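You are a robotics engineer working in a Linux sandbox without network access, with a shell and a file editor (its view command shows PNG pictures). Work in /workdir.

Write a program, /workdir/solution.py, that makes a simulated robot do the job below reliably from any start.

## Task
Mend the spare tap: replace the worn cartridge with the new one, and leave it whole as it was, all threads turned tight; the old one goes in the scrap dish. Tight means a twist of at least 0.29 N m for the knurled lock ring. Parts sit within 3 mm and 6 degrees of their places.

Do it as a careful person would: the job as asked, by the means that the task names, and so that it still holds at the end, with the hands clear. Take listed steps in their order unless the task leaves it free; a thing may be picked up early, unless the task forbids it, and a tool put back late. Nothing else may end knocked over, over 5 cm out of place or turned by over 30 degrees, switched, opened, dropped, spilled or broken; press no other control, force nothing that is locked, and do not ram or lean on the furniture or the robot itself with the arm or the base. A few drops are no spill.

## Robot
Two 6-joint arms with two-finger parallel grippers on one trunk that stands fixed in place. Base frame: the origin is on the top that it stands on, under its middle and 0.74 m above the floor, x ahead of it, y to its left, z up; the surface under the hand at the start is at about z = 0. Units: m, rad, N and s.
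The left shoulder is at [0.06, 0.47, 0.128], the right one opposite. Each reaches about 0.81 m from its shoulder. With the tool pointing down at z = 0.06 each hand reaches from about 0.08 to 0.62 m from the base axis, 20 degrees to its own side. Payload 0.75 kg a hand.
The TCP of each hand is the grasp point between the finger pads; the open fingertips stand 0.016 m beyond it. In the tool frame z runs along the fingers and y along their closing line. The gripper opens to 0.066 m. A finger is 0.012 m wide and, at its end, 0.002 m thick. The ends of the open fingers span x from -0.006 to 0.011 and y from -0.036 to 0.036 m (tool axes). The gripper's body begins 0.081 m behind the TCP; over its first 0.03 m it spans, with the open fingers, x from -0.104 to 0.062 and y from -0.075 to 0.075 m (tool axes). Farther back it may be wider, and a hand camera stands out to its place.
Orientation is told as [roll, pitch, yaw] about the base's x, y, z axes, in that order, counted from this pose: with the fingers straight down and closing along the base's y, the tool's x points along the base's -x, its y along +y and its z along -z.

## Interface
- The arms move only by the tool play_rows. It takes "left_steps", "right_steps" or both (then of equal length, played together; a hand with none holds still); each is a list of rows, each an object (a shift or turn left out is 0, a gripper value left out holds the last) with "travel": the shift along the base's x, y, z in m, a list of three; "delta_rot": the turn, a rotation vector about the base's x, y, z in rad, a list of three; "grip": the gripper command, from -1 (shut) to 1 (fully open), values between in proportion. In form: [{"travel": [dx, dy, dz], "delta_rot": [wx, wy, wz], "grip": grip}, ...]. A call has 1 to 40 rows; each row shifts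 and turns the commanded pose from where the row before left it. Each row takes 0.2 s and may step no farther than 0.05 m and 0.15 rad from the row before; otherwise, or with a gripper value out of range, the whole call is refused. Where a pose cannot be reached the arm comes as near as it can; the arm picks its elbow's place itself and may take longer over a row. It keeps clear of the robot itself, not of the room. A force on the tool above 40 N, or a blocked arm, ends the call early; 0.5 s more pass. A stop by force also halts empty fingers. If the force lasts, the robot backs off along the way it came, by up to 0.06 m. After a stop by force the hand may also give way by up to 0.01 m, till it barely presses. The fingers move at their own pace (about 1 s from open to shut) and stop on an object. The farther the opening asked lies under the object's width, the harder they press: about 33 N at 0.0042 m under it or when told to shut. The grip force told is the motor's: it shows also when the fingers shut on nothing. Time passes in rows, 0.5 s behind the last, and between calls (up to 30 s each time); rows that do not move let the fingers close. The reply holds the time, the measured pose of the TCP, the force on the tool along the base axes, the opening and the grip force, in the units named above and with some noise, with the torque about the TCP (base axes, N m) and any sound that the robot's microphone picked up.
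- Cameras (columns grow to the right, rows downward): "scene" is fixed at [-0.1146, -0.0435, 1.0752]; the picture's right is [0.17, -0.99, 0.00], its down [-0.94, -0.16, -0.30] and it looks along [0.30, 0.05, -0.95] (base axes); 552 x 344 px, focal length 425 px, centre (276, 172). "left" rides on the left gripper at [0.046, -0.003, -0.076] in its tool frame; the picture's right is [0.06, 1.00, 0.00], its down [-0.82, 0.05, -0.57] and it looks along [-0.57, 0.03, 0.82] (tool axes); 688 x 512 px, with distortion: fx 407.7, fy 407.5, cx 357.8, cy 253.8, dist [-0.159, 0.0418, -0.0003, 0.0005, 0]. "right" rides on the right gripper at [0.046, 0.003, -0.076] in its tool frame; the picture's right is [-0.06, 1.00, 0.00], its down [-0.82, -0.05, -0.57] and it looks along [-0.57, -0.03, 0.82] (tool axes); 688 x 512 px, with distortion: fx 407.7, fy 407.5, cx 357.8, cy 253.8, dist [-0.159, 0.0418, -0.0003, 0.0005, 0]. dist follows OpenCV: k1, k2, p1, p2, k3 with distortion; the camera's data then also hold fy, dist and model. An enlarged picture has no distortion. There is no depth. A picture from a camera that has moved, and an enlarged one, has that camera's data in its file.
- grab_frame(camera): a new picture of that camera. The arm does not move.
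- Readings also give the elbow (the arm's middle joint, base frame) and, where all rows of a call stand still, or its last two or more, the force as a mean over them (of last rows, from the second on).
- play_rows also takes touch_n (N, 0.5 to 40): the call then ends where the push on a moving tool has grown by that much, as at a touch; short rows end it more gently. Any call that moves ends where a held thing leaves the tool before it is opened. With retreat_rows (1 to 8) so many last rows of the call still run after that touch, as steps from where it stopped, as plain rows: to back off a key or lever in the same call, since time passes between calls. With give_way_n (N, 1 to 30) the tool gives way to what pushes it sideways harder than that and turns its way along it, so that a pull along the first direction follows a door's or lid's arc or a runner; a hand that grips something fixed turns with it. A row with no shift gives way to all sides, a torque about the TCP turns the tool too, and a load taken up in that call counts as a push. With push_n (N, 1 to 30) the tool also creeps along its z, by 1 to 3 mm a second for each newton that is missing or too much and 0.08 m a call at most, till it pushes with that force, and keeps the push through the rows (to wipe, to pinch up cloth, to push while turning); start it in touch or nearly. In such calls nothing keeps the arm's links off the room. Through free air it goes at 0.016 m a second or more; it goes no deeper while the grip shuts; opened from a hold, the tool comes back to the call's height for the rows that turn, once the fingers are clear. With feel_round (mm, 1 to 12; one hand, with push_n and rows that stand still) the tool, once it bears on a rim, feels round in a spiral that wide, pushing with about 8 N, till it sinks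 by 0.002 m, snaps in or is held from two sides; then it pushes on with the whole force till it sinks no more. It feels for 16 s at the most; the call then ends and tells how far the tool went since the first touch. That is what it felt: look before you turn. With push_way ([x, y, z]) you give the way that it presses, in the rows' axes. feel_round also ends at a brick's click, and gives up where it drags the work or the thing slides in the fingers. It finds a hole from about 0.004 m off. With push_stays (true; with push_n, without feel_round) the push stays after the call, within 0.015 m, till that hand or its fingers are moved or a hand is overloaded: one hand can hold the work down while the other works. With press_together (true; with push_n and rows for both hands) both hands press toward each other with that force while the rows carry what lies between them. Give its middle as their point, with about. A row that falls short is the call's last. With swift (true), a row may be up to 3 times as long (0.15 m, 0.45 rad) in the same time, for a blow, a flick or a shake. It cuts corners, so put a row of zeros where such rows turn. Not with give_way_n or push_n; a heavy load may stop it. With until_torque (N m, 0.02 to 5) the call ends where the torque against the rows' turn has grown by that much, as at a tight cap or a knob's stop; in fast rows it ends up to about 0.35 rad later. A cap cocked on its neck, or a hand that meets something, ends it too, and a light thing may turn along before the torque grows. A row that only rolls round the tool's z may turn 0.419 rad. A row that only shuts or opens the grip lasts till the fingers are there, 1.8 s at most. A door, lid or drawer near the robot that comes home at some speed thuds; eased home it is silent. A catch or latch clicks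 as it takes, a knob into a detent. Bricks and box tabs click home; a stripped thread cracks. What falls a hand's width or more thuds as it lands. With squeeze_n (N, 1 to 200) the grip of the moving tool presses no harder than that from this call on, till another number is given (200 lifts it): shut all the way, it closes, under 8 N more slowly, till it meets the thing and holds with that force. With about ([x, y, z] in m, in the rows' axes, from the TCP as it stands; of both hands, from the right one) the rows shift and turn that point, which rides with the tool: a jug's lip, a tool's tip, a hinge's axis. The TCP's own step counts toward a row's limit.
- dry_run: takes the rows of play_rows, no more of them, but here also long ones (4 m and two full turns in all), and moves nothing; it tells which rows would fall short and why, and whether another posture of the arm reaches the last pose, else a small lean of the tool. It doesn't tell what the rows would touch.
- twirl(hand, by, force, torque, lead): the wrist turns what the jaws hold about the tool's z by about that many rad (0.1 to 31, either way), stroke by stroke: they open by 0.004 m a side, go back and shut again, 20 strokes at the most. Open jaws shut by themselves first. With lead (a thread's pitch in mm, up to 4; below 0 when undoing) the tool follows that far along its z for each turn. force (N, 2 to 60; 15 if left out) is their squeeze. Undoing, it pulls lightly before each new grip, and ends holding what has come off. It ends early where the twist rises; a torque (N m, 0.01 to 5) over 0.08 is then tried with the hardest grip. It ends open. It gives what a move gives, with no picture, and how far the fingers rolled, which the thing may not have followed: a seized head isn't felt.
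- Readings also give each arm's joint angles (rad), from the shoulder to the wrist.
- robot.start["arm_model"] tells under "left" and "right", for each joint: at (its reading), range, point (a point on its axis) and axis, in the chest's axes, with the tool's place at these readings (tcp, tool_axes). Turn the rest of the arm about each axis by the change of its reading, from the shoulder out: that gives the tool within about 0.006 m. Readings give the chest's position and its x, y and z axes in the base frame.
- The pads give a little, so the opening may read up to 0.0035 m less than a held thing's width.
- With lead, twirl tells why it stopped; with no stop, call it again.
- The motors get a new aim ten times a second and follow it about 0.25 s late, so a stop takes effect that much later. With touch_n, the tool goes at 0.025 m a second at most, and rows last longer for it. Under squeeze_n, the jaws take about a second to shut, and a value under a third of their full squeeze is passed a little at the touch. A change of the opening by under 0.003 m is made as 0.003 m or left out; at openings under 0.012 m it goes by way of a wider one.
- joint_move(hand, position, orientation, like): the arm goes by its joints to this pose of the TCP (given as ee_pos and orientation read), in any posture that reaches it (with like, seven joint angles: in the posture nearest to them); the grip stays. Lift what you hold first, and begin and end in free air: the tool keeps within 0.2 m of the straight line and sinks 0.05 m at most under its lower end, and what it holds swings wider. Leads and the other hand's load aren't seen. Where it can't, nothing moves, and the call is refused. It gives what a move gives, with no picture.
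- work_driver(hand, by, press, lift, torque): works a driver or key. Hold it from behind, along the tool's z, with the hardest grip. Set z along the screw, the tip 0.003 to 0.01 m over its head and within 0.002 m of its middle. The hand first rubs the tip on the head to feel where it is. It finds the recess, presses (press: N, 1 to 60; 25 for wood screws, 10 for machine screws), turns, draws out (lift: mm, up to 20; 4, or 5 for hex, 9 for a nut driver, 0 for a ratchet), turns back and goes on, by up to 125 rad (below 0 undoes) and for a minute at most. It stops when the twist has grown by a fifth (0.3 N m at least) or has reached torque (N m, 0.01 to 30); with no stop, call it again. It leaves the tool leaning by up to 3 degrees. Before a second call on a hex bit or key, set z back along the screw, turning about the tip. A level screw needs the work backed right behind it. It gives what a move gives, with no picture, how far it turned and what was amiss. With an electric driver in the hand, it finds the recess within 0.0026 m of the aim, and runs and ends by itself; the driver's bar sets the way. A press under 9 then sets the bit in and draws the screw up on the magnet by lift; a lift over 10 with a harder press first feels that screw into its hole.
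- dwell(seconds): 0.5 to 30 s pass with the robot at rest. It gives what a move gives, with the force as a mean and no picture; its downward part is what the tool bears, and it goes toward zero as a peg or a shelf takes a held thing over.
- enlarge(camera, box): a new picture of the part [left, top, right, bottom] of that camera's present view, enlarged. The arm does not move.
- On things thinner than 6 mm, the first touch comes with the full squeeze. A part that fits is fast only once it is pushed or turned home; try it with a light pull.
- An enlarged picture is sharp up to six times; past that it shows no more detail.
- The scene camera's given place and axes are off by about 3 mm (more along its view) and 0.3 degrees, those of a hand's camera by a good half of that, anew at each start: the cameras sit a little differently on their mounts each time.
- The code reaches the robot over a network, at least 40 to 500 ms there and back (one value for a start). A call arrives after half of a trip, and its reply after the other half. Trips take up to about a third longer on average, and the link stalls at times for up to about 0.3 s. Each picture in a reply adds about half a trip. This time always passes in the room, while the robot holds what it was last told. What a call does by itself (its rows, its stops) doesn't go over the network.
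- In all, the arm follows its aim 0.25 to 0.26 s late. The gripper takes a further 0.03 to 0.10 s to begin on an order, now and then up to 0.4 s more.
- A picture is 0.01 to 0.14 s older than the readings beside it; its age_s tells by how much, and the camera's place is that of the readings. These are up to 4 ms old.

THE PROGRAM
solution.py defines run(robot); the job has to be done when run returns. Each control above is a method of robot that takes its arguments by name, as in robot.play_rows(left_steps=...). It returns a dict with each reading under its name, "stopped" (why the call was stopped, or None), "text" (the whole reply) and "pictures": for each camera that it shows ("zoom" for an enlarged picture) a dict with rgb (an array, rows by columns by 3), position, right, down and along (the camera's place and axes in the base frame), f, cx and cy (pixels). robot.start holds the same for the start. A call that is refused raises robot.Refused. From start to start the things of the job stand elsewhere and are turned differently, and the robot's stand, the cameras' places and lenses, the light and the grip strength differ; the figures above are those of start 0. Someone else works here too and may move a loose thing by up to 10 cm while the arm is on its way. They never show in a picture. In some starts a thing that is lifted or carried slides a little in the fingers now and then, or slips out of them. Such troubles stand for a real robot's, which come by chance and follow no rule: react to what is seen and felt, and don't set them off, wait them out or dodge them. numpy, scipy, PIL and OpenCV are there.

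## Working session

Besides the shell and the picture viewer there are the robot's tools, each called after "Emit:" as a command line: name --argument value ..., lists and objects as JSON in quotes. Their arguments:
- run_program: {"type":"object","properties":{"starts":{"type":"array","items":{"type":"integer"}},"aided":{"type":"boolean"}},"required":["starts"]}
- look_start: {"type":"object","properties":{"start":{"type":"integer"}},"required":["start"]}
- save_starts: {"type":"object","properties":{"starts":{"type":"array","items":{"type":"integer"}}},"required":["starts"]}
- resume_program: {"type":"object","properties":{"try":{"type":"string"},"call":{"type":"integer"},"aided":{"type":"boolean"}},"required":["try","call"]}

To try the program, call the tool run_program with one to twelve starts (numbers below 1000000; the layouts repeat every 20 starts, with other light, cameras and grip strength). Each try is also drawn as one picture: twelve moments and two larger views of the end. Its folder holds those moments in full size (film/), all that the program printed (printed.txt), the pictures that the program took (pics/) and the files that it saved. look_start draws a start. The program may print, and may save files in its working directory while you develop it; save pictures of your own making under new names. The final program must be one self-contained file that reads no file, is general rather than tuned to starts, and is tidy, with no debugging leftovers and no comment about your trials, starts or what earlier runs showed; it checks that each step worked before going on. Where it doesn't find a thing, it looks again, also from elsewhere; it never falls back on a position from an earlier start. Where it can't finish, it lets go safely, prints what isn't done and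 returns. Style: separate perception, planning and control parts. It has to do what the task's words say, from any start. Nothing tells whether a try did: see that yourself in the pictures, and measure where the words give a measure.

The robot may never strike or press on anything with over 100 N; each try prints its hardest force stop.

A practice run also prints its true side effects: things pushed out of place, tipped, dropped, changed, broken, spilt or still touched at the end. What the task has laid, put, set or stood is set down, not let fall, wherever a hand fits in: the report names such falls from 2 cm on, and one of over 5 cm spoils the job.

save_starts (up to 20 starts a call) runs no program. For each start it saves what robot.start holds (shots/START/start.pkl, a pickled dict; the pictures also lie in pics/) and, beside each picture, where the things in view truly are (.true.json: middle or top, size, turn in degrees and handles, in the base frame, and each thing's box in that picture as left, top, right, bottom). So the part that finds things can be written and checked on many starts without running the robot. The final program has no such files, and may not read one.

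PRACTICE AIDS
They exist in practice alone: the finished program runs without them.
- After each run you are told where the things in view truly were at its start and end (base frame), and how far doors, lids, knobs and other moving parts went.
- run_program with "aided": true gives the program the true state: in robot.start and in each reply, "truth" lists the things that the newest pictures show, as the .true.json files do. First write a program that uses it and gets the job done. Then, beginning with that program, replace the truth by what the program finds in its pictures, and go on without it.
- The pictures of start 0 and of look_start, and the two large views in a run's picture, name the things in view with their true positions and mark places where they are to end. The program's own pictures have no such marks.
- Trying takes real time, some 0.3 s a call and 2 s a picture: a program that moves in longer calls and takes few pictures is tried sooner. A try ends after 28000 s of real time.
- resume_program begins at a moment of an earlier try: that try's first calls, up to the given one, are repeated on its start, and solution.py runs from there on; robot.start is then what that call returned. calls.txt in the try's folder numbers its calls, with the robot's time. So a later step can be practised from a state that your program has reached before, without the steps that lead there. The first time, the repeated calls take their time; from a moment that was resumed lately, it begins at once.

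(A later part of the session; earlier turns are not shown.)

View /workdir/pics/z1.png

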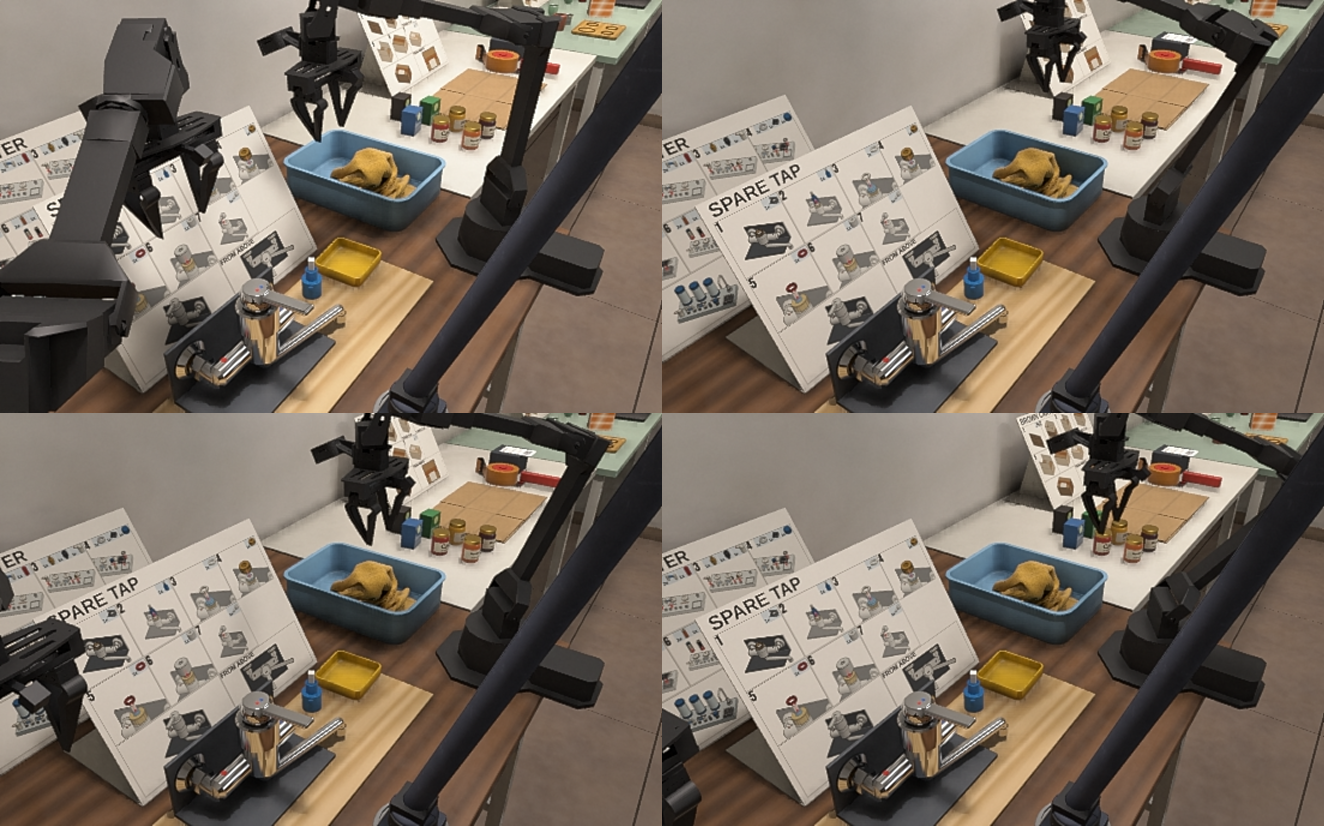

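```bash
cd /workdir; wc -l src/*.py dev/*.py; cat src/00_head.py src/10_model.py src/20_camera.py src/21_bench.py
```

```text
   100 src/00_head.py
    27 src/10_model.py
   199 src/20_camera.py
   195 src/21_bench.py
   173 src/22_shape.py
    33 src/23_parts.py
    83 src/30_calib.py
   102 src/35_plan.py
   172 src/40_arm.py
    94 src/41_hand.py
   348 src/50_job.py
     2 dev/_res.py
    17 dev/an1.py
    27 dev/an2.py
    21 dev/an3.py
    80 dev/ba.py
    44 dev/ba2.py
    36 dev/ba3.py
    47 dev/ba4.py
    34 dev/base0.py
    47 dev/dims.py
    26 dev/e1.py
    66 dev/e10.py
    74 dev/e11.py
    55 dev/e12.py
    16 dev/e13.py
    23 dev/e14.py
    26 dev/e15.py
    14 dev/e16.py
    12 dev/e17.py
    22 dev/e18.py
    30 dev/e2.py
    40 dev/e3.py
    15 dev/e4.py
    32 dev/e5.py
    38 dev/e6.py
    47 dev/e7.py
    55 dev/e8.py
    64 dev/e9.py
     2 dev/ed.py
    36 dev/ex.py
    58 dev/fing.py
     2 dev/full.py
    11 dev/full2.py
   127 dev/harness.py
    25 dev/kin.py
    11 dev/lg.py
    38 dev/lib.py
    12 dev/prof.py
    33 dev/rp.py
    28 dev/sm.py
    12 dev/t1.py
    15 dev/t2.py
     6 dev/t3.py
    15 dev/t4.py
    16 dev/t5.py
    14 dev/t6.py
     7 dev/t7.py
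     7 dev/t8.py
    11 dev/top.py
    28 dev/tri.py
    36 dev/ts.py
     6 dev/v.py
     5 dev/v2.py
    48 dev/vis0.py
  3145 total
"""Replace the cartridge of the spare tap.

The tap is taken apart from the top down, the cartridges are swapped and the
parts go back on in the order of the leaflet.

All places are given in the bench frame: its origin lies on the table under the
tap's axis, x points to the tap's back plate, y along the board to the pegs, z up.
"""
import contextlib
import copy
from dataclasses import dataclass

import cv2
import numpy as np
from scipy.spatial.transform import Rotation

MM = 0.001
DEG = np.pi / 180
UP = np.array([0.0, 0.0, 1.0])
FINGERS_DOWN = np.diag([-1.0, 1.0, -1.0])


class Failure(Exception):
    """A step that cannot be finished."""


class Setback(Exception):
    """A step that went wrong and can be tried again."""


def mm(*values):
    return np.array(values, float) * MM


def unit(vectors):
    return vectors / (np.linalg.norm(vectors, axis=-1, keepdims=True) + 1e-12)


def turn(rotvec):
    return cv2.Rodrigues(np.array(rotvec, float))[0]


def rotvec_of(matrix):
    return Rotation.from_matrix(matrix).as_rotvec()


def wrap(angle, period=2 * np.pi):
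    return (angle + period / 2) % period - period / 2


@dataclass
class Pose:
    """A place p and the axes R (as columns) of a frame."""
    p: np.ndarray
    R: np.ndarray

    def __matmul__(self, other):
        return Pose(self.p + self.R @ other.p, self.R @ other.R)

    def inverse(self):
        return Pose(-self.R.T @ self.p, self.R.T)

    def apply(self, points):
        return np.asarray(points) @ self.R.T + self.p

    def moved(self, twist):
        """Shifted by twist[:3] and turned about its own place by twist[3:]."""
        return Pose(self.p + twist[:3], turn(twist[3:]) @ self.R)

    def shifted(self, shift):
        return Pose(self.p + shift, self.R)

    def twist_to(self, other):
        return np.r_[other.p - self.p, rotvec_of(other.R @ self.R.T)]

    def raised_to(self, height):
        return Pose(np.r_[self.p[:2], height], self.R)

    def turned(self, angle):
        """Turned about the upright through its own place."""
        return Pose(self.p, turn(angle * UP) @ self.R)

    @property
    def yaw(self):
        return np.arctan2(-self.R[0, 1], self.R[1, 1])

    @property
    def tilt(self):
        return np.arccos(min(1.0, abs(self.R[2, 2])))


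def upright(place, yaw=0.0):
    return Pose(np.array(place, float), turn(yaw * UP))


def tool_pose(place, yaw):
    """The tool at a place with its fingers straight down."""
    return Pose(np.array(place, float), turn(yaw * UP) @ FINGERS_DOWN)


# =============================================================================
# Shapes of the bench, the parts and the fingers
# =============================================================================

BOARD_TOP = 9 * MM
BOARD_X, BOARD_Y = mm(-115.1, 84.8), 335.4 * MM
PLATE_X, PLATE_Y, PLATE_TOP = mm(-55.1, 70), 109.5 * MM, 16.4 * MM
WALL_FRONT, WALL_TOP = 64.6 * MM, 108.6 * MM
BODY_DOTS = {"red": mm(12, 60, 86.9), "blue": mm(12, -60, 86.9)}
PEGS = (mm(45, 215, 0), mm(45, 285, 0))

# The tap's body, pipes and spout as capsules: (start, end, radius).
TAP_BODY = [(mm(0, 0, 50), mm(0, 0, 110), 31 * MM), (mm(13, -75, 66), mm(13, 75, 66), 23 * MM),
            (mm(13, 75, 66), mm(50, 75, 66), 22 * MM), (mm(13, -75, 66), mm(50, -75, 66), 22 * MM),
            (mm(0, 0, 38), mm(-35, -155, 38), 14 * MM)]

# A finger at full opening, in the tool frame: three edges at its tip with their free sides.
FULL_OPENING = 66 * MM
FINGER_REACH = 16 * MM
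FINGER_EDGES = ((mm(8.15, 34.5, 16.1), mm(10.55, 39.8, 4.1), (1, 0, 1)),
                (mm(6.7, 33, 16.1), mm(-1.9, 33, 16.1), (0, -1, 0)),
                (mm(-1.9, 33, 16.1), mm(-8.7, 34.8, -4.9), (-0.3, -1, 0)))
# Corners of two convex pieces that cover a finger and its carriage in the hand's picture.
FINGER_HULLS = (mm((8, 33, 17), (8, 36, 17), (-3, 33, 17), (-22, 34, -40), (20, 66, -44), (0, 66, -44)),
                mm((20, 37, -44), (20, 66, -44), (-22, 34, -40), (10, 66, -62), (-22, 34, -62)))


# =============================================================================
# Perception
# =============================================================================

def remembered(method):
    """Works a picture's map out only once."""
    def lookup(self, argument):
        key = method.__name__, argument
        if key not in self.kept:
            self.kept[key] = method(self, argument)
    return lookup


class Picture:
    """An image with its lens, and the camera's pose as the robot reads it."""

    def __init__(self, data):
        self.rgb = cv2.GaussianBlur(np.asarray(data["rgb"], np.float32), (0, 0), 0.8)
        self.size = np.array(self.rgb.shape[1::-1])
        u, _, vt = np.linalg.svd(np.array([data["right"], data["down"], data["along"]], float).T)
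        self.pose = Pose(np.array(data["position"], float), u @ vt)
        self.focal = np.array([data["f"], data.get("fy", data["f"])], float)
        self.centre = np.array([data["cx"], data["cy"]], float) - 0.5
        self.dist = np.array(data.get("dist", np.zeros(5)), float)
        self.mask = np.ones(self.rgb.shape[:2], bool)
        self.kept = {}

    def at(self, pose):
        """The same picture with its camera put at another pose."""
        other = copy.copy(self)
        other.pose = pose
        return other

    def project(self, points):
        local = (np.asarray(points) - self.pose.p) @ self.pose.R
        xy = local[..., :2] / np.maximum(local[..., 2:], 1e-3)
        x, y = xy[..., 0], xy[..., 1]
        r2 = np.minimum(x * x + y * y, 2.0)
        k1, k2, p1, p2, k3 = self.dist
        gain = 1 + r2 * (k1 + r2 * (k2 + r2 * k3))
        u = x * gain + 2 * p1 * x * y + p2 * (r2 + 2 * x * x)
        v = y * gain + p1 * (r2 + 2 * y * y) + 2 * p2 * x * y
        return np.stack([u, v], -1) * self.focal + self.centre

    def shows(self, pixels, margin=5, masked=True):
        """Which pixels lie in the picture and are not behind the fingers."""
        inside = ((pixels > margin) & (pixels < self.size - margin - 1)).all(-1)
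        if not masked:
            return inside
        index = np.where(inside[..., None], pixels, 0).astype(int)
        return inside & self.mask[index[..., 1], index[..., 0]]

    def normals(self, points, tangents, outward):
        """Pixels of edge points, and the edges' normals in the picture."""
        pixels = self.project(points)
        along = unit(self.project(points + 1e-4 * tangents) - pixels)
        normal = np.stack([-along[..., 1], along[..., 0]], -1)
        side = ((self.project(points + 1e-4 * outward) - pixels) * normal).sum(-1, keepdims=True)
        return pixels, normal * np.where(side < 0, -1, 1)

    @remembered
    def tone(self, name):
        """A one-channel image of how light, or how warm and light, each pixel is."""
        weights = {"light": (0.5, 0.5, 0), "warm": (2, 0, -1.2)}[name]
        return np.maximum(self.rgb @ np.float32(weights), 0)

    @remembered
    def colour(self, name):
        """How strongly each pixel has the named colour; from 1 on it clearly has it."""
        r, g, b = self.rgb.transpose(2, 0, 1)
        if name == "yellow":
            return (np.minimum(r, 1.25 * g) - b) / (r + 10) / 0.55
        return {"red": r - g - 0.8 * abs(g - b), "blue": b - r}[name] / 25

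    @remembered
    def dots(self, colour):
        """Middles of the small round blobs of a colour."""
        strength = self.colour(colour)
        count, labels, stats, _ = cv2.connectedComponentsWithStats((strength > 1).astype(np.uint8))
        dots = []
        for label in range(1, count):
            x, y, w, h, area = stats[label]
            if not (15 <= area <= 1500 and area > 0.6 * w * h and max(w, h) < 2.2 * min(w, h)):
                continue
            window = slice(max(y - 3, 0), y + h + 3), slice(max(x - 3, 0), x + w + 3)
            blob = labels[window] == label
            level = strength[window] / np.percentile(strength[window][blob], 80)
            weight = np.clip((level - 0.35) / 0.3, 0, 1) * cv2.dilate(blob.astype(np.uint8), np.ones((5, 5)))
            moments = cv2.moments(weight.astype(np.float32))
            dots.append([window[1].start + moments["m10"] / moments["m00"],
                         window[0].start + moments["m01"] / moments["m00"]])
        return np.array(dots).reshape(-1, 2)

    @remembered
    def grain(self, blur):
        """The direction of the nearby edges as the cosine and sine of twice their normal's angle."""
        dy, dx = np.gradient(self.rgb, axis=(0, 1))
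        xx, yy, xy = (dx * dx).sum(2), (dy * dy).sum(2), (dx * dy).sum(2)
        grain = np.dstack([xx - yy, 2 * xy]) / (xx + yy + 60)[..., None]
        return cv2.GaussianBlur(grain, (0, 0), blur) * max(1.0, blur / 2)


def sample(image, pixels):
    """Bilinear values of an image at pixels of any array shape."""
    flat = np.asarray(pixels, np.float32).reshape(-1, 2)
    count, width = len(flat), 1024
    grid = np.zeros((count // width + 1, width, 2), np.float32)
    grid.reshape(-1, 2)[:count] = flat
    values = cv2.remap(image, grid, None, cv2.INTER_LINEAR, borderMode=cv2.BORDER_REPLICATE)
    return values.reshape((-1,) + image.shape[2:])[:count].reshape(pixels.shape[:-1] + image.shape[2:])


def find_edges(image, pixels, normals, reach):
    """Offset and strength of the best edge within reach along each normal.

    In a one-channel image the edge must rise along the normal; in a colour
    image any change of colour counts.
    """
    if not len(pixels):
        return np.zeros(0), np.zeros(0)
    steps = np.arange(-reach - 1.5, reach + 1.51, 0.5)
    along = np.stack([-normals[:, 1], normals[:, 0]], 1)
    grid = (pixels[:, None, None] + steps[None, :, None, None] * normals[:, None, None]
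            + np.arange(-2.0, 2.1)[None, None, :, None] * along[:, None, None])
    profile = sample(image, grid).mean(2)
    rise = profile[:, 4:] - profile[:, :-4]
    if rise.ndim == 3:
        rise = np.linalg.norm(rise, axis=2)
    steps = steps[3:-3]
    before, middle, after = rise[:, :-2], rise[:, 1:-1], rise[:, 2:]
    peaks = np.where((middle >= before) & (middle >= after), middle, 0)
    best = (np.sqrt(np.maximum(peaks, 0)) * np.exp(-0.5 * (steps / reach) ** 2)).argmax(1)
    pick = np.arange(len(pixels)), best
    bend = np.minimum(before[pick] - 2 * middle[pick] + after[pick], -1e-6)
    return steps[best] + 0.5 * np.clip(0.5 * (before[pick] - after[pick]) / bend, -1, 1), peaks[pick]


@dataclass
class Edges:
    """Points on edges, with the edges' directions and the side that is brighter."""
    points: np.ndarray
    tangents: np.ndarray
    outward: np.ndarray

    @staticmethod
    def line(start, end, outward, count):
        points = np.linspace(start, end, count + 2)[1:-1]
        return Edges(points, np.tile(unit(end - start), (count, 1)), np.tile(np.array(outward, float), (count, 1)))

    @staticmethod
    def circle(radius, height, count, sign=1):
        angles = (np.arange(count) + 0.5) * 2 * np.pi / count
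        radial = np.stack([np.cos(angles), np.sin(angles), 0 * angles], 1)
        return Edges(radius * radial + height * UP, np.cross(UP, radial), sign * radial)

    @staticmethod
    def join(groups):
        return Edges(*(np.vstack([getattr(g, name) for g in groups]) for name in ("points", "tangents", "outward")))

    def __getitem__(self, keep):
        return Edges(self.points[keep], self.tangents[keep], self.outward[keep])

    def __len__(self):
        return len(self.points)

    def placed(self, pose):
        return Edges(pose.apply(self.points), self.tangents @ pose.R.T, self.outward @ pose.R.T)

    def match(self, picture, image, reach, least):
        """The edge points that were found, with their pixels and normals."""
        pixels, normals = picture.normals(self.points, self.tangents, self.outward)
        offset, strength = find_edges(image, pixels, normals, reach)
        found = (strength > least) & picture.shows(pixels)
        return found, (pixels + offset[:, None] * normals)[found], normals[found]


def robust_fit(residual, x, information, scale, rounds=3):
    """Gauss-Newton with Cauchy weights and a prior at zero; gives x and the data's information."""
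    for _ in range(rounds):
        r = residual(x)
        jacobian = np.array([(residual(x + 1e-6 * e) - r) / 1e-6 for e in np.eye(len(x))]).T
        weighted = jacobian.T / (1 + (r / scale) ** 2)
        normal = weighted @ jacobian
        x = x - np.linalg.solve(normal + information, weighted @ r + information @ x)
    return x, normal


def hidden(points, eye, capsules):
    """Which points lie behind one of the capsules (start, end, radius) as seen from eye."""
    blocked = np.zeros(len(points), bool)
    sight = points[:, None] + (eye - points)[:, None] * np.linspace(0.01, 0.98, 60)[:, None]
    for start, end, radius in capsules:
        axis = end - start
        share = np.clip((sight - start) @ axis / (axis @ axis + 1e-12), 0, 1)
        blocked |= np.linalg.norm(sight - start - share[..., None] * axis, axis=2).min(1) < radius
    return blocked


BENCH_TONES = "light", "warm"    # the board is lighter than the table, wood is warmer than the stand


def board_edges():
    lines = []
    for side in (1, -1):
        start, end = (np.array([x, side * BOARD_Y, BOARD_TOP]) for x in BOARD_X)
        lines.append(Edges.line(start, end, (0, -side, 0), 30))
    for x, inward in zip(BOARD_X, (1, -1)):
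        start, end = (np.array([x, y, BOARD_TOP]) for y in (-BOARD_Y, BOARD_Y))
        lines.append(Edges.line(start, end, (inward, 0, 0), 90))
    return Edges.join(lines)


def stand_edges(eye):
    """The outline of the tap's dark stand as it shows from eye."""
    def line(start, end, outward, count):
        return Edges.line(np.array(start), np.array(end), outward, count)

    front, back = PLATE_X
    z = BOARD_TOP if eye[0] < front else PLATE_TOP
    lines = [line((front, -PLATE_Y, z), (front, PLATE_Y, z), (-1, 0, 0), 40)]
    if eye[0] < back:
        lines.append(line((back, -PLATE_Y, WALL_TOP), (back, PLATE_Y, WALL_TOP), (1, 0, 0), 30))
    if eye[0] < WALL_FRONT - 15 * MM:
        lines.append(line((WALL_FRONT, -PLATE_Y, WALL_TOP), (WALL_FRONT, PLATE_Y, WALL_TOP), (1, 0, 0), 16))
    for side in (1, -1):
        y, outside = side * PLATE_Y, side * eye[1] > PLATE_Y
        z, x = (BOARD_TOP, back) if outside else (PLATE_TOP, WALL_FRONT)
        lines += [line((front, y, z), (0.05, y, z), (0, side, 0), 24),
                  line((x, y, 0.02), (x, y, WALL_TOP), (outside, side * (not outside), 0), 12)]
    return Edges.join(lines)


def behind_wall(points, eye):
    share = (PLATE_X[1] - 2 * MM - points[:, 0]) / (eye[0] - points[:, 0] + 1e-9)
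    crossing = points + (eye - points) * share[:, None]
    return ((share > 0) & (share < 1) & (abs(points[:, 0] - PLATE_X[1]) > 6 * MM)
            & (abs(crossing[:, 1]) < PLATE_Y + 4 * MM) & (crossing[:, 2] < WALL_TOP + 3 * MM))


def stand_pose(offset):
    """The stand's frame from its offset (x, y, turn) on the board."""
    return upright((offset[0], offset[1], 0), offset[2])


def unhidden(edges, picture, stand, things):
    """Those of the bench's edges that neither the tap nor one of the things (shape, pose) covers."""
    edges = edges[picture.shows(picture.project(edges.points))]
    points, eye = stand.inverse().apply(edges.points), stand.inverse().apply(picture.pose.p)
    covered = hidden(points, eye, TAP_BODY) | behind_wall(points, eye)
    for shape, pose in things:
        covered |= shape.hides(pose.inverse().apply(edges.points), pose.inverse().apply(picture.pose.p), 2 * MM)
    return edges[~covered]


def visible_bench(picture, stand, things):
    """The board's edges and the stand's, as far as they show."""
    outline = stand_edges(stand.inverse().apply(picture.pose.p)).placed(stand)
    return [unhidden(edges, picture, stand, things) for edges in (board_edges(), outline)]


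def edge_score(picture, slopes, edges):
    """How well edges agree with the picture's gradient."""
    pixels, normals = picture.normals(edges.points, edges.tangents, edges.outward)
    rise = (sample(slopes, pixels) * normals).sum(-1)
    return (np.tanh(rise) * picture.shows(pixels)).sum(-1)


def slopes_of(image, blur):
    """Gradient of the smoothed log image, scaled so that a clear edge gives about 1."""
    smooth = cv2.GaussianBlur(np.log(image + 10), (0, 0), blur)
    return np.dstack(np.gradient(smooth)[::-1]) * blur * 6


@dataclass
class CameraFit:
    """A change of the camera's pose (six numbers) and of the stand's offset (three)."""
    change: np.ndarray
    information: np.ndarray
    inliers: int
    share: float


def refine_camera(picture, offset, change, covariance, things, reaches):
    """Moves the camera and the stand till the bench's edges and dots fit."""
    prior = np.linalg.inv(covariance)
    for reach in reaches:
        view, stand = picture.at(picture.pose.moved(change[:6])), stand_pose(offset + change[6:])
        groups = visible_bench(view, stand, things)
        expected = sum(map(len, groups))
        if expected < 12:
            return CameraFit(change, np.zeros((9, 9)), 0, 0.0)
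        matches = [edges.match(view, picture.tone(tone), reach, 8) for edges, tone in zip(groups, BENCH_TONES)]
        found, pixels, normals = (np.concatenate(parts) for parts in zip(*matches))
        points, on_stand = Edges.join(groups).points[found], (np.arange(expected) >= len(groups[0]))[found]
        for colour, spot in BODY_DOTS.items():
            pixel = view.project(stand.apply(spot))
            misses = np.linalg.norm(picture.dots(colour) - pixel, axis=1)
            if len(misses) and misses.min() < reach and view.shows(pixel, 10):
                points, on_stand = np.vstack([points] + 2 * [stand.apply(spot)]), np.r_[on_stand, True, True]
                pixels = np.vstack([pixels] + 2 * [picture.dots(colour)[misses.argmin()]])
                normals = np.vstack([normals, 2 * np.eye(2)])

        def residual(x):
            moved = np.where(on_stand[:, None], (stand_pose(offset + x[6:]) @ stand.inverse()).apply(points), points)
            return ((picture.at(picture.pose.moved(x[:6])).project(moved) - pixels) * normals).sum(1)

        change, information = robust_fit(residual, change, prior, reach / 4)
    inliers = int((abs(residual(change)) < 0.8).sum())
    return CameraFit(change, information, inliers, inliers / expected)


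def fit_camera(picture, offset, covariance, things):
    """The correction of a camera's expected pose that the bench in its picture asks for."""
    best = refine_camera(picture, offset, np.zeros(9), covariance, things, (8, 4, 3, 2))
    if np.sqrt(np.trace(covariance[3:6, 3:6])) < 0.015 and best.share > 0.75:
        return best
    changes = np.random.default_rng(0).multivariate_normal(np.zeros(9), covariance, 2000)
    views, scores = [picture.at(picture.pose.moved(change[:6])) for change in changes], 0
    outlines = board_edges(), stand_edges(picture.pose.p).placed(stand_pose(offset))
    for edges, tone in zip(outlines, BENCH_TONES):
        slopes = slopes_of(picture.tone(tone), 5)
        edges = edges[~hidden(edges.points, picture.pose.p, TAP_BODY)][::2]
        scores += np.array([edge_score(view, slopes, edges) for view in views])
    fits = [refine_camera(picture, offset, changes[i], covariance, things, (16, 8, 4, 3, 2))
            for i in np.argsort(-scores)[:8]]
    return max([best] + fits, key=lambda f: f.inliers - 0.5 * f.change @ np.linalg.solve(covariance, f.change))


def find_bench(picture):
    """The bench frame in the robot's frame, from a picture of the scene camera, or None."""
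    cell, half = 5 * MM, 72
    xs, ys = np.arange(-0.35, 0.95, cell), np.arange(-0.8, 0.8, cell)
    ground = np.stack(np.meshgrid(xs, ys, [BOARD_TOP], indexing="ij"), -1)[:, :, 0]
    pixels = picture.project(ground)
    slopes = slopes_of(sample(picture.rgb[..., 0].copy(), pixels), 1.3)[..., ::-1]
    size = np.linalg.norm(slopes, axis=2, keepdims=True)
    slopes = (slopes * np.tanh(size) / (size + 1e-6) * picture.shows(pixels, 2)[..., None]).astype(np.float32)
    outline = Edges.join([board_edges(), stand_edges(np.zeros(3))])
    outline = outline[outline.points[:, 2] <= PLATE_TOP]
    guesses = []
    for yaw in np.radians(np.arange(-180, 180, 1.5)):
        edges = outline.placed(upright(np.zeros(3), yaw))
        stamp = np.zeros((2 * half + 1, 2 * half + 1, 2), np.float32)
        np.add.at(stamp, tuple((np.round(edges.points[:, :2] / cell).astype(int) + half).T), edges.outward[:, :2])
        _, score, _, (j, i) = cv2.minMaxLoc(cv2.matchTemplate(slopes, stamp, cv2.TM_CCORR))
        guesses.append((score, upright([xs[i + half], ys[j + half], 0], yaw)))
    covariance = np.diag([0.03] * 6 + [0.002, 0.002, 0.005]) ** 2
    best, inliers = None, 90
    for _, bench in sorted(guesses, key=lambda g: -g[0])[:4]:
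        view = picture.at(bench.inverse() @ picture.pose)
        fit = refine_camera(view, np.zeros(3), np.zeros(9), covariance, [], (5, 3, 2, 2))
        if fit.inliers > inliers:
            best, inliers = view.pose.moved(fit.change[:6]), fit.inliers
    if best is None:
        return None
    bench = picture.pose @ best.inverse()
    return upright(bench.p * [1, 1, 0], bench.yaw)


def finger_edges(opening):
    lines = []
    for side in (1, -1):
        mirror, shift = np.array([1, side, 1]), np.array([0, side * (opening - FULL_OPENING) / 2, 0])
        for start, end, outward in FINGER_EDGES:
            lines.append(Edges.line(start * mirror + shift, end * mirror + shift, outward * mirror, 14)[1:-1])
    return Edges.join(lines)


def fit_mount(picture, opening):
    """The camera's true pose on the tool, from the fingertips; picture.pose is the stated one."""
    image, edges, shift = picture.rgb[..., 0].copy(), finger_edges(opening), np.zeros(3)
    for reach in (20, 12, 6, 3, 3):
        found, pixels, normals = edges.match(picture.at(picture.pose.shifted(shift)), image, reach, 12)

        def residual(x):
            return ((picture.at(picture.pose.shifted(x)).project(edges.points[found]) - pixels) * normals).sum(1)

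        shift, information = robust_fit(residual, shift, np.eye(3) / (3 * MM) ** 2, reach / 4)
    good = (abs(residual(shift)) < 0.7).sum() > 0.6 * len(edges)
    return picture.pose.shifted(shift) if good and np.linalg.eigvalsh(information)[0] > (0.3 * MM) ** -2 else None


def finger_mask(picture, opening):
    """The pixels that the fingers leave free; picture.pose is the camera's pose on the tool."""
    covered = np.zeros(picture.mask.shape, np.uint8)
    for side in (1, -1):
        for corners in FINGER_HULLS:
            corners = (corners + [0, (opening - FULL_OPENING) / 2, 0]) * [1, side, 1]
            pixels = np.clip(picture.project(corners), -3000, 3000)
            cv2.fillConvexPoly(covered, cv2.convexHull(pixels.astype(np.int32)), 1)
    return cv2.dilate(covered, np.ones((9, 9), np.uint8)) == 0
```

```bash
cd /workdir; cat src/22_shape.py src/23_parts.py src/30_calib.py
```

```text
class Shape:
    """A part's look in its own frame: z is its axis, the origin lies at its foot.

    solids are cylinders (radius, bottom, top) that hide what lies behind them,
    rims are circles (radius, height) and lines pairs of points that show as
    edges, dots are coloured spots, and paint is a colour with points that have it.
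    period is the turn after which it looks the same, 0 for a round part.
    """

    def __init__(self, solids=(), rims=(), lines=(), dots=None, paint=None, period=0.0):
        self.solids, self.dots, self.paint, self.period = np.reshape(solids, (-1, 3)), dots or {}, paint, period
        groups = [Edges.circle(radius, height, int(radius * 2400) + 12) for radius, height in rims]
        groups += [Edges.line(start, end, np.cross(end - start, (0.1, 0.2, 1)), int(np.linalg.norm(end - start) * 400) + 2)
                   for start, end in lines]
        self.edges = Edges.join(groups)
        self.height = self.edges.points[:, 2].max()

    def hides(self, points, eye, margin=-0.3 * MM):
        """Which points lie in or behind the solids, grown by margin, as seen from eye."""
        way, blocked = eye - points + 1e-9, np.zeros(len(points), bool)
        closest = -(points[:, :2] * way[:, :2]).sum(1) / (way[:, :2] ** 2).sum(1)
        for radius, bottom, top in self.solids + [margin, -margin, margin]:
            enter, leave = np.sort(([bottom, top] - points[:, 2:]) / way[:, 2:], axis=1).clip(0, 1).T
            nearest = points[:, :2] + np.clip(closest, enter, leave)[:, None] * way[:, :2]
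            blocked |= (leave > enter) & (np.linalg.norm(nearest, axis=1) < radius)
        return blocked

    def seen(self, picture, pose, others):
        """The edges that show when the part stands at pose among other (shape, pose) pairs."""
        points = pose.apply(self.edges.points)
        keep = picture.shows(picture.project(points))
        for shape, place in [(self, pose)] + others:
            back = place.inverse()
            keep &= ~shape.hides(back.apply(points), back.apply(picture.pose.p))
        return self.edges[keep]

    def has_colour(self, picture, places, axes):
        """The share of the paint's points that have its colour, for each of many poses."""
        if self.paint is None:
            return np.ones(len(places))
        colour, points = self.paint
        pixels = picture.project(points @ axes.transpose(0, 2, 1) + places[:, None])
        shown = picture.shows(pixels)
        return ((sample(picture.colour(colour), pixels) > 1) & shown).sum(1) / np.maximum(shown.sum(1), 1)


@dataclass
class Sighting:
    """Where a part was seen, and how much of what should show of it was found."""
    pose: Pose
    share: float
    inliers: int


def refine_shape(picture, shape, pose, freedoms, others, reaches=(6, 3, 2, 2)):
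    """Moves a shape by its freedoms (twists, each one standard deviation long) till it fits."""
    x = np.zeros(len(freedoms))
    for reach in reaches:
        place = pose.moved(x @ freedoms)
        edges = shape.seen(picture, place, others)
        if len(edges) < 15:
            return Sighting(pose, 0.0, 0)
        found, pixels, normals = edges.placed(place).match(picture, picture.rgb, reach, 10)
        points, expected = edges.points[found], len(edges)
        for colour, spot in shape.dots.items():
            pixel = picture.project(place.apply(spot))
            misses = np.linalg.norm(picture.dots(colour) - pixel, axis=1)
            expected += 2 * DOT_WEIGHT
            if len(misses) and misses.min() < 2 * reach:
                points = np.vstack([points] + 2 * DOT_WEIGHT * [spot])
                pixels = np.vstack([pixels] + 2 * DOT_WEIGHT * [picture.dots(colour)[misses.argmin()]])
                normals = np.vstack([normals] + DOT_WEIGHT * [np.eye(2)])

        def residual(step):
            return ((picture.project(pose.moved(step @ freedoms).apply(points)) - pixels) * normals).sum(1)

        x, _ = robust_fit(residual, x, np.eye(len(x)), reach / 3)
    place, inliers = pose.moved(x @ freedoms), int((abs(residual(x)) < 1.0).sum())
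    coloured = shape.has_colour(picture, place.p[None], place.R[None])[0] > 0.3
    return Sighting(place, coloured * inliers / expected, coloured * inliers)


def score_poses(picture, shape, places, axes, blur):
    """How well the shape's edges follow those of the picture, for each of many like poses."""
    middle = Pose(places.mean(0), axes[len(axes) // 2]).inverse()
    edges = shape.edges[~shape.hides(shape.edges.points, middle.apply(picture.pose.p))][::2]
    axes = axes.transpose(0, 2, 1)
    points = edges.points @ axes + places[:, None]
    pixels = picture.project(points)
    along = unit(picture.project(points + 1e-4 * edges.tangents @ axes) - pixels)
    doubled = np.stack([along[..., 1] ** 2 - along[..., 0] ** 2, -2 * along[..., 0] * along[..., 1]], -1)
    shown = picture.shows(pixels)
    scores = ((sample(picture.grain(blur), pixels) * doubled).sum(-1) * shown).sum(1)
    scores /= np.maximum(shown.sum(1), 0.6 * len(edges))
    for colour, spot in shape.dots.items():
        misses = np.linalg.norm(picture.project(spot @ axes + places)[:, None] - picture.dots(colour), axis=2)
        scores += 0.3 * np.exp(-0.5 * (misses.min(1, initial=1e3) / (3 * blur)) ** 2)
    return scores


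def find_shape(picture, shape, guesses, freedoms, others, step):
    """The best fit of a shape from groups (places, axes) of guesses that lie about step apart."""
    ranked = []
    for places, axes in guesses:
        likely = picture.shows(picture.project(places), -60, masked=False)
        likely[likely] = shape.has_colour(picture, places[likely], axes[likely]) > 0.25
        if likely.any():
            places, axes = places[likely], axes[likely]
            blur = 0.5 * step * picture.focal[0] / np.linalg.norm(places.mean(0) - picture.pose.p)
            scores = score_poses(picture, shape, places, axes, int(np.clip(round(blur), 1, 8)))
            ranked += [(scores[i], Pose(places[i], axes[i])) for i in np.argsort(-scores)[:4]]
    ranked.sort(key=lambda entry: -entry[0])
    fits = [refine_shape(picture, shape, pose, freedoms, others, (10, 6, 3, 2, 2)) for _, pose in ranked[:8]]
    return max(fits, key=lambda fit: fit.share * min(fit.inliers, 50), default=Sighting(None, 0.0, 0))


def lattice(reach, step):
    """Level shifts on a square grid."""
    ticks = np.arange(-round(reach / step), round(reach / step) + 1) * step
    return np.stack(np.meshgrid(ticks, ticks, [0.0]), -1).reshape(-1, 3)


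def group(places, axes):
    return places, np.broadcast_to(axes, (len(places), 3, 3))


def ground_under(places):
    """The height of the stand's plate, the board or the table at each place."""
    x, y = places[..., 0], abs(places[..., 1])
    return np.select([(x > PLATE_X[0]) & (x < PLATE_X[1]) & (y < PLATE_Y),
                      (x > BOARD_X[0]) & (x < BOARD_X[1]) & (y < BOARD_Y)], [PLATE_TOP, BOARD_TOP], 0.0)


STANDING = np.diag([3 * MM, 3 * MM, 0.3 * MM, 0.3 * DEG, 0.3 * DEG, 5 * DEG])
HANGING = np.diag([2 * MM, 0.5 * MM, 2 * MM, 0.5 * DEG, 3 * DEG, 2 * DEG])    # in the tool's axes


def find_near(picture, shape, guess, others):
    """The sighting of a part that stands within a few millimetres of guess."""
    turns = np.arange(-10, 11, 5) * DEG if shape.period else [0.0]
    guesses = [group(guess.p + lattice(6 * MM, 1.5 * MM), guess.turned(angle).R) for angle in turns]
    best = find_shape(picture, shape, guesses, STANDING, others, 1.5 * MM)
    if shape.period == np.pi and best.share:
        crosswise = refine_shape(picture, shape, best.pose.turned(np.pi / 2), STANDING, others)
        if crosswise.share > best.share + 0.02:
            return crosswise
    return best


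def find_anywhere(picture, shape, others):
    """The sighting of a part that stands upright somewhere on the table near the camera."""
    turns = np.arange(0, shape.period, 12 * DEG) if shape.period else [0.0]
    guesses = []
    for tile in picture.pose.p * [1, 1, 0] + lattice(0.3, 0.1):
        places = tile + lattice(48 * MM, 4 * MM)
        places[:, 2] = ground_under(places)
        guesses += [group(places, turn(angle * UP)) for angle in turns]
    return find_shape(picture, shape, guesses, STANDING * [1, 1, 5, 1, 1, 2], others, 4 * MM)


def find_held(picture, shape, tool, hold, others):
    """The sighting of a part that was taken at hold in the tool's frame and may have slid since."""
    freedoms = HANGING @ np.kron(np.eye(2), tool.R.T)
    best = refine_shape(picture, shape, tool @ hold, freedoms, others, (8, 5, 3, 2, 2))
    if best.share < 0.7:
        slides = lattice(12 * MM, 2 * MM)[:, [0, 2, 1]] @ tool.R.T
        swung = [tool @ Pose(np.zeros(3), turn((0, angle, 0))) @ hold for angle in np.arange(-30, 31, 5) * DEG]
        slid = find_shape(picture, shape, [group(pose.p + slides, pose.R) for pose in swung], freedoms, others, 2 * MM)
        if slid.share > best.share + 0.1:
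            return slid
    return best


def ring_of(radius, height, count=8):
    return Edges.circle(radius * MM, height * MM, count).points


def square(half, height, gap=0.0):
    """The four sides of a level square, each short of the corners by gap."""
    sides = [mm((half, gap - half, height), (half, half - gap, height))]
    return [sides[0] @ turn(quarter * np.pi / 2 * UP).T for quarter in range(4)]


def cartridge_shape(paint):
    lug = mm((17.6, -3, 29), (20.4, -3, 29), (20.4, 3, 29), (17.6, 3, 29))
    lugs = [lug[i:i + 2] @ turn(side * np.pi / 2 * UP).T for i in range(3) for side in (1, -1)]
    return Shape(mm((17.5, 0, 34.2), (10.6, 34.2, 54.4), (5, 54.4, 74.7)),
                 mm((17.5, 34.2), (10.6, 54.4), (17.5, 0), (10.7, 35)),
                 square(5, 74.7) + [mm((x, y, 55), (x, y, 74.7)) for x in (-5, 5) for y in (-5, 5)] + lugs,
                 paint=paint, period=np.pi)


DOT_WEIGHT = 6
HANDLE_SHAPE = Shape(mm((22, 0, 17), (17, 17, 23)), mm((18.3, 23.3)),
                     [mm((-22, y, 21.6), (-86, y, 31.6)) for y in (-8, 8)] + [mm((-88.2, -8, 31.6), (-88.2, 8, 31.6))],
                     dots={"red": mm(-6.2, 4, 24.8), "blue": mm(-6.2, -4, 24.8)}, period=2 * np.pi)
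DOME_SHAPE = Shape(mm((29.6, 0, 37.1), (27, 37.1, 40)), mm((27, 40), (9, 40), (29.6, 37.1)))
LIMIT_SHAPE = Shape(mm((16, 0, 9)), mm((15.85, 9), (11.75, 9), (16.1, 0.2)), paint=("red", ring_of(13.8, 9)))
LOCK_SHAPE = Shape(mm((26, 0, 19.5), (24.85, 19.5, 21)), mm((24.85, 21), (11.2, 21), (26, -0.3)))
WASHER_SHAPE = Shape(mm((18.5, 0, 5)), mm((18.5, 5), (11.8, 5), (18.6, 0)))
WORN_SHAPE = cartridge_shape(None)
NEW_SHAPE = cartridge_shape(("blue", ring_of(14, 35)))
DISH_SHAPE = Shape(lines=square(47.6, 25, 10) + square(45.5, 24.4, 10), paint=("yellow", ring_of(30, 4)),
                   period=np.pi / 2)


class Calibration:
    """Where a tool truly is in the bench frame, from its joint readings.

    A Kalman filter over joint offsets, joint flex, the bench's place, the tool's
    offset and the stand's place on the board; each picture of the bench updates it.
    """
    FLEX, BENCH, TOOL, STAND = slice(6, 9), slice(9, 15), slice(15, 18), slice(18, 21)
    SPREAD = np.r_[[0.035] * 6, [0.03] * 3, [0.008] * 3, [0.006] * 3, [0.001] * 3, 0.002, 0.002, 0.01]
    WANDER = np.r_[[0.006] * 3, [0.012] * 3]    # of the bench's place, per metre of travel
    JITTER = np.r_[[0.0003] * 3, [0.001] * 3]
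    CREEP = np.array([0.0004, 0.0004, 0.001])

    def __init__(self, chain, bench):
        self.chain, self.to_bench = chain, bench.inverse()
        self.state = np.zeros(len(self.SPREAD))
        self.covariance = np.diag(self.SPREAD ** 2)
        self.seen_from = None

    @property
    def stand(self):
        return stand_pose(self.state[self.STAND])

    def true_pose(self, q, state=None):
        state = self.state if state is None else state
        upper, fore = levers(q)
        shoulder, elbow, wrist = state[self.FLEX] * [upper + fore - 0.4, fore - 0.25, upper - 0.1]
        pose = self.to_bench @ self.chain.forward(q + state[:6] + [0, shoulder, elbow, 0, wrist, 0])[0]
        return pose.shifted(pose.R @ state[self.TOOL]).moved(state[self.BENCH])

    def joints_for(self, goal, q):
        """The joint readings near q at which the tool truly is at goal, or None.

        Where the first joint would swing too far, the tool leans a little instead.
        """
        weights = np.array([1, 1, 1, 0.005, 0.005, 0.005])
        for _ in range(40):
            error = self.true_pose(q).twist_to(goal)
            jacobian = np.kron(np.eye(2), self.to_bench.R) @ self.chain.forward(q)[1]
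            step = np.linalg.solve(jacobian.T @ jacobian + 1e-7 * np.eye(6), jacobian.T @ error)
            room = SWING_LIMIT - 0.002 - q[0]
            if step[0] > room:
                rest = weights * (error - room * jacobian[:, 0])
                step = np.r_[room, np.linalg.lstsq(weights[:, None] * jacobian[:, 1:], rest, rcond=None)[0]]
            q = q + step / max(1.0, abs(step).max() / 0.3)
            if abs(step).max() < 1e-4:
                inside = (q > self.chain.limits[:, 0] + 0.03) & (q < self.chain.limits[:, 1] - 0.03)
                return q if inside.all() and np.linalg.norm(error[3:]) < 0.08 else None
        return None

    def expect(self, q, mount, doubt):
        """The camera's expected pose, the Jacobian of a camera fit by the state, and the state's covariance."""
        camera = self.true_pose(q) @ mount
        steps = np.eye(len(self.state))
        jacobian = np.array([camera.twist_to(self.true_pose(q, self.state + 1e-5 * s) @ mount) for s in steps]).T / 1e-5
        way = 0.0 if self.seen_from is None else np.linalg.norm(camera.p - self.seen_from)
        covariance = self.covariance.copy()
        covariance[self.BENCH, self.BENCH] += np.diag((self.WANDER * min(way, 0.15)) ** 2 + (doubt * self.JITTER) ** 2)
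        covariance[self.STAND, self.STAND] += np.diag((doubt * self.CREEP) ** 2)
        return camera, np.vstack([jacobian, steps[self.STAND]]), covariance

    def update(self, picture, q, mount, things):
        """Fits the picture to the bench and learns from it; tells whether it fitted.

        A picture that does not fit is tried again on the notion that board or stand were pushed.
        """
        for doubt, least in ((1, 0.55), (20, 0.65)):
            camera, jacobian, covariance = self.expect(q, mount, doubt)
            spread = jacobian @ covariance @ jacobian.T
            fit = fit_camera(picture.at(camera), self.state[self.STAND], spread, things)
            if fit.inliers >= 25 and fit.share >= least:
                break
        else:
            return False
        gain = covariance @ jacobian.T @ np.linalg.inv(spread)
        after = np.linalg.inv(np.linalg.inv(spread) + fit.information)
        self.covariance = covariance - gain @ (spread - after) @ gain.T
        self.state = self.state + gain @ fit.change
        left = (self.true_pose(q) @ mount).twist_to(camera.moved(fit.change[:6]))
        self.state[self.BENCH] += np.linalg.solve(jacobian[:6, self.BENCH], left)
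        self.seen_from = camera.p
        return True
```

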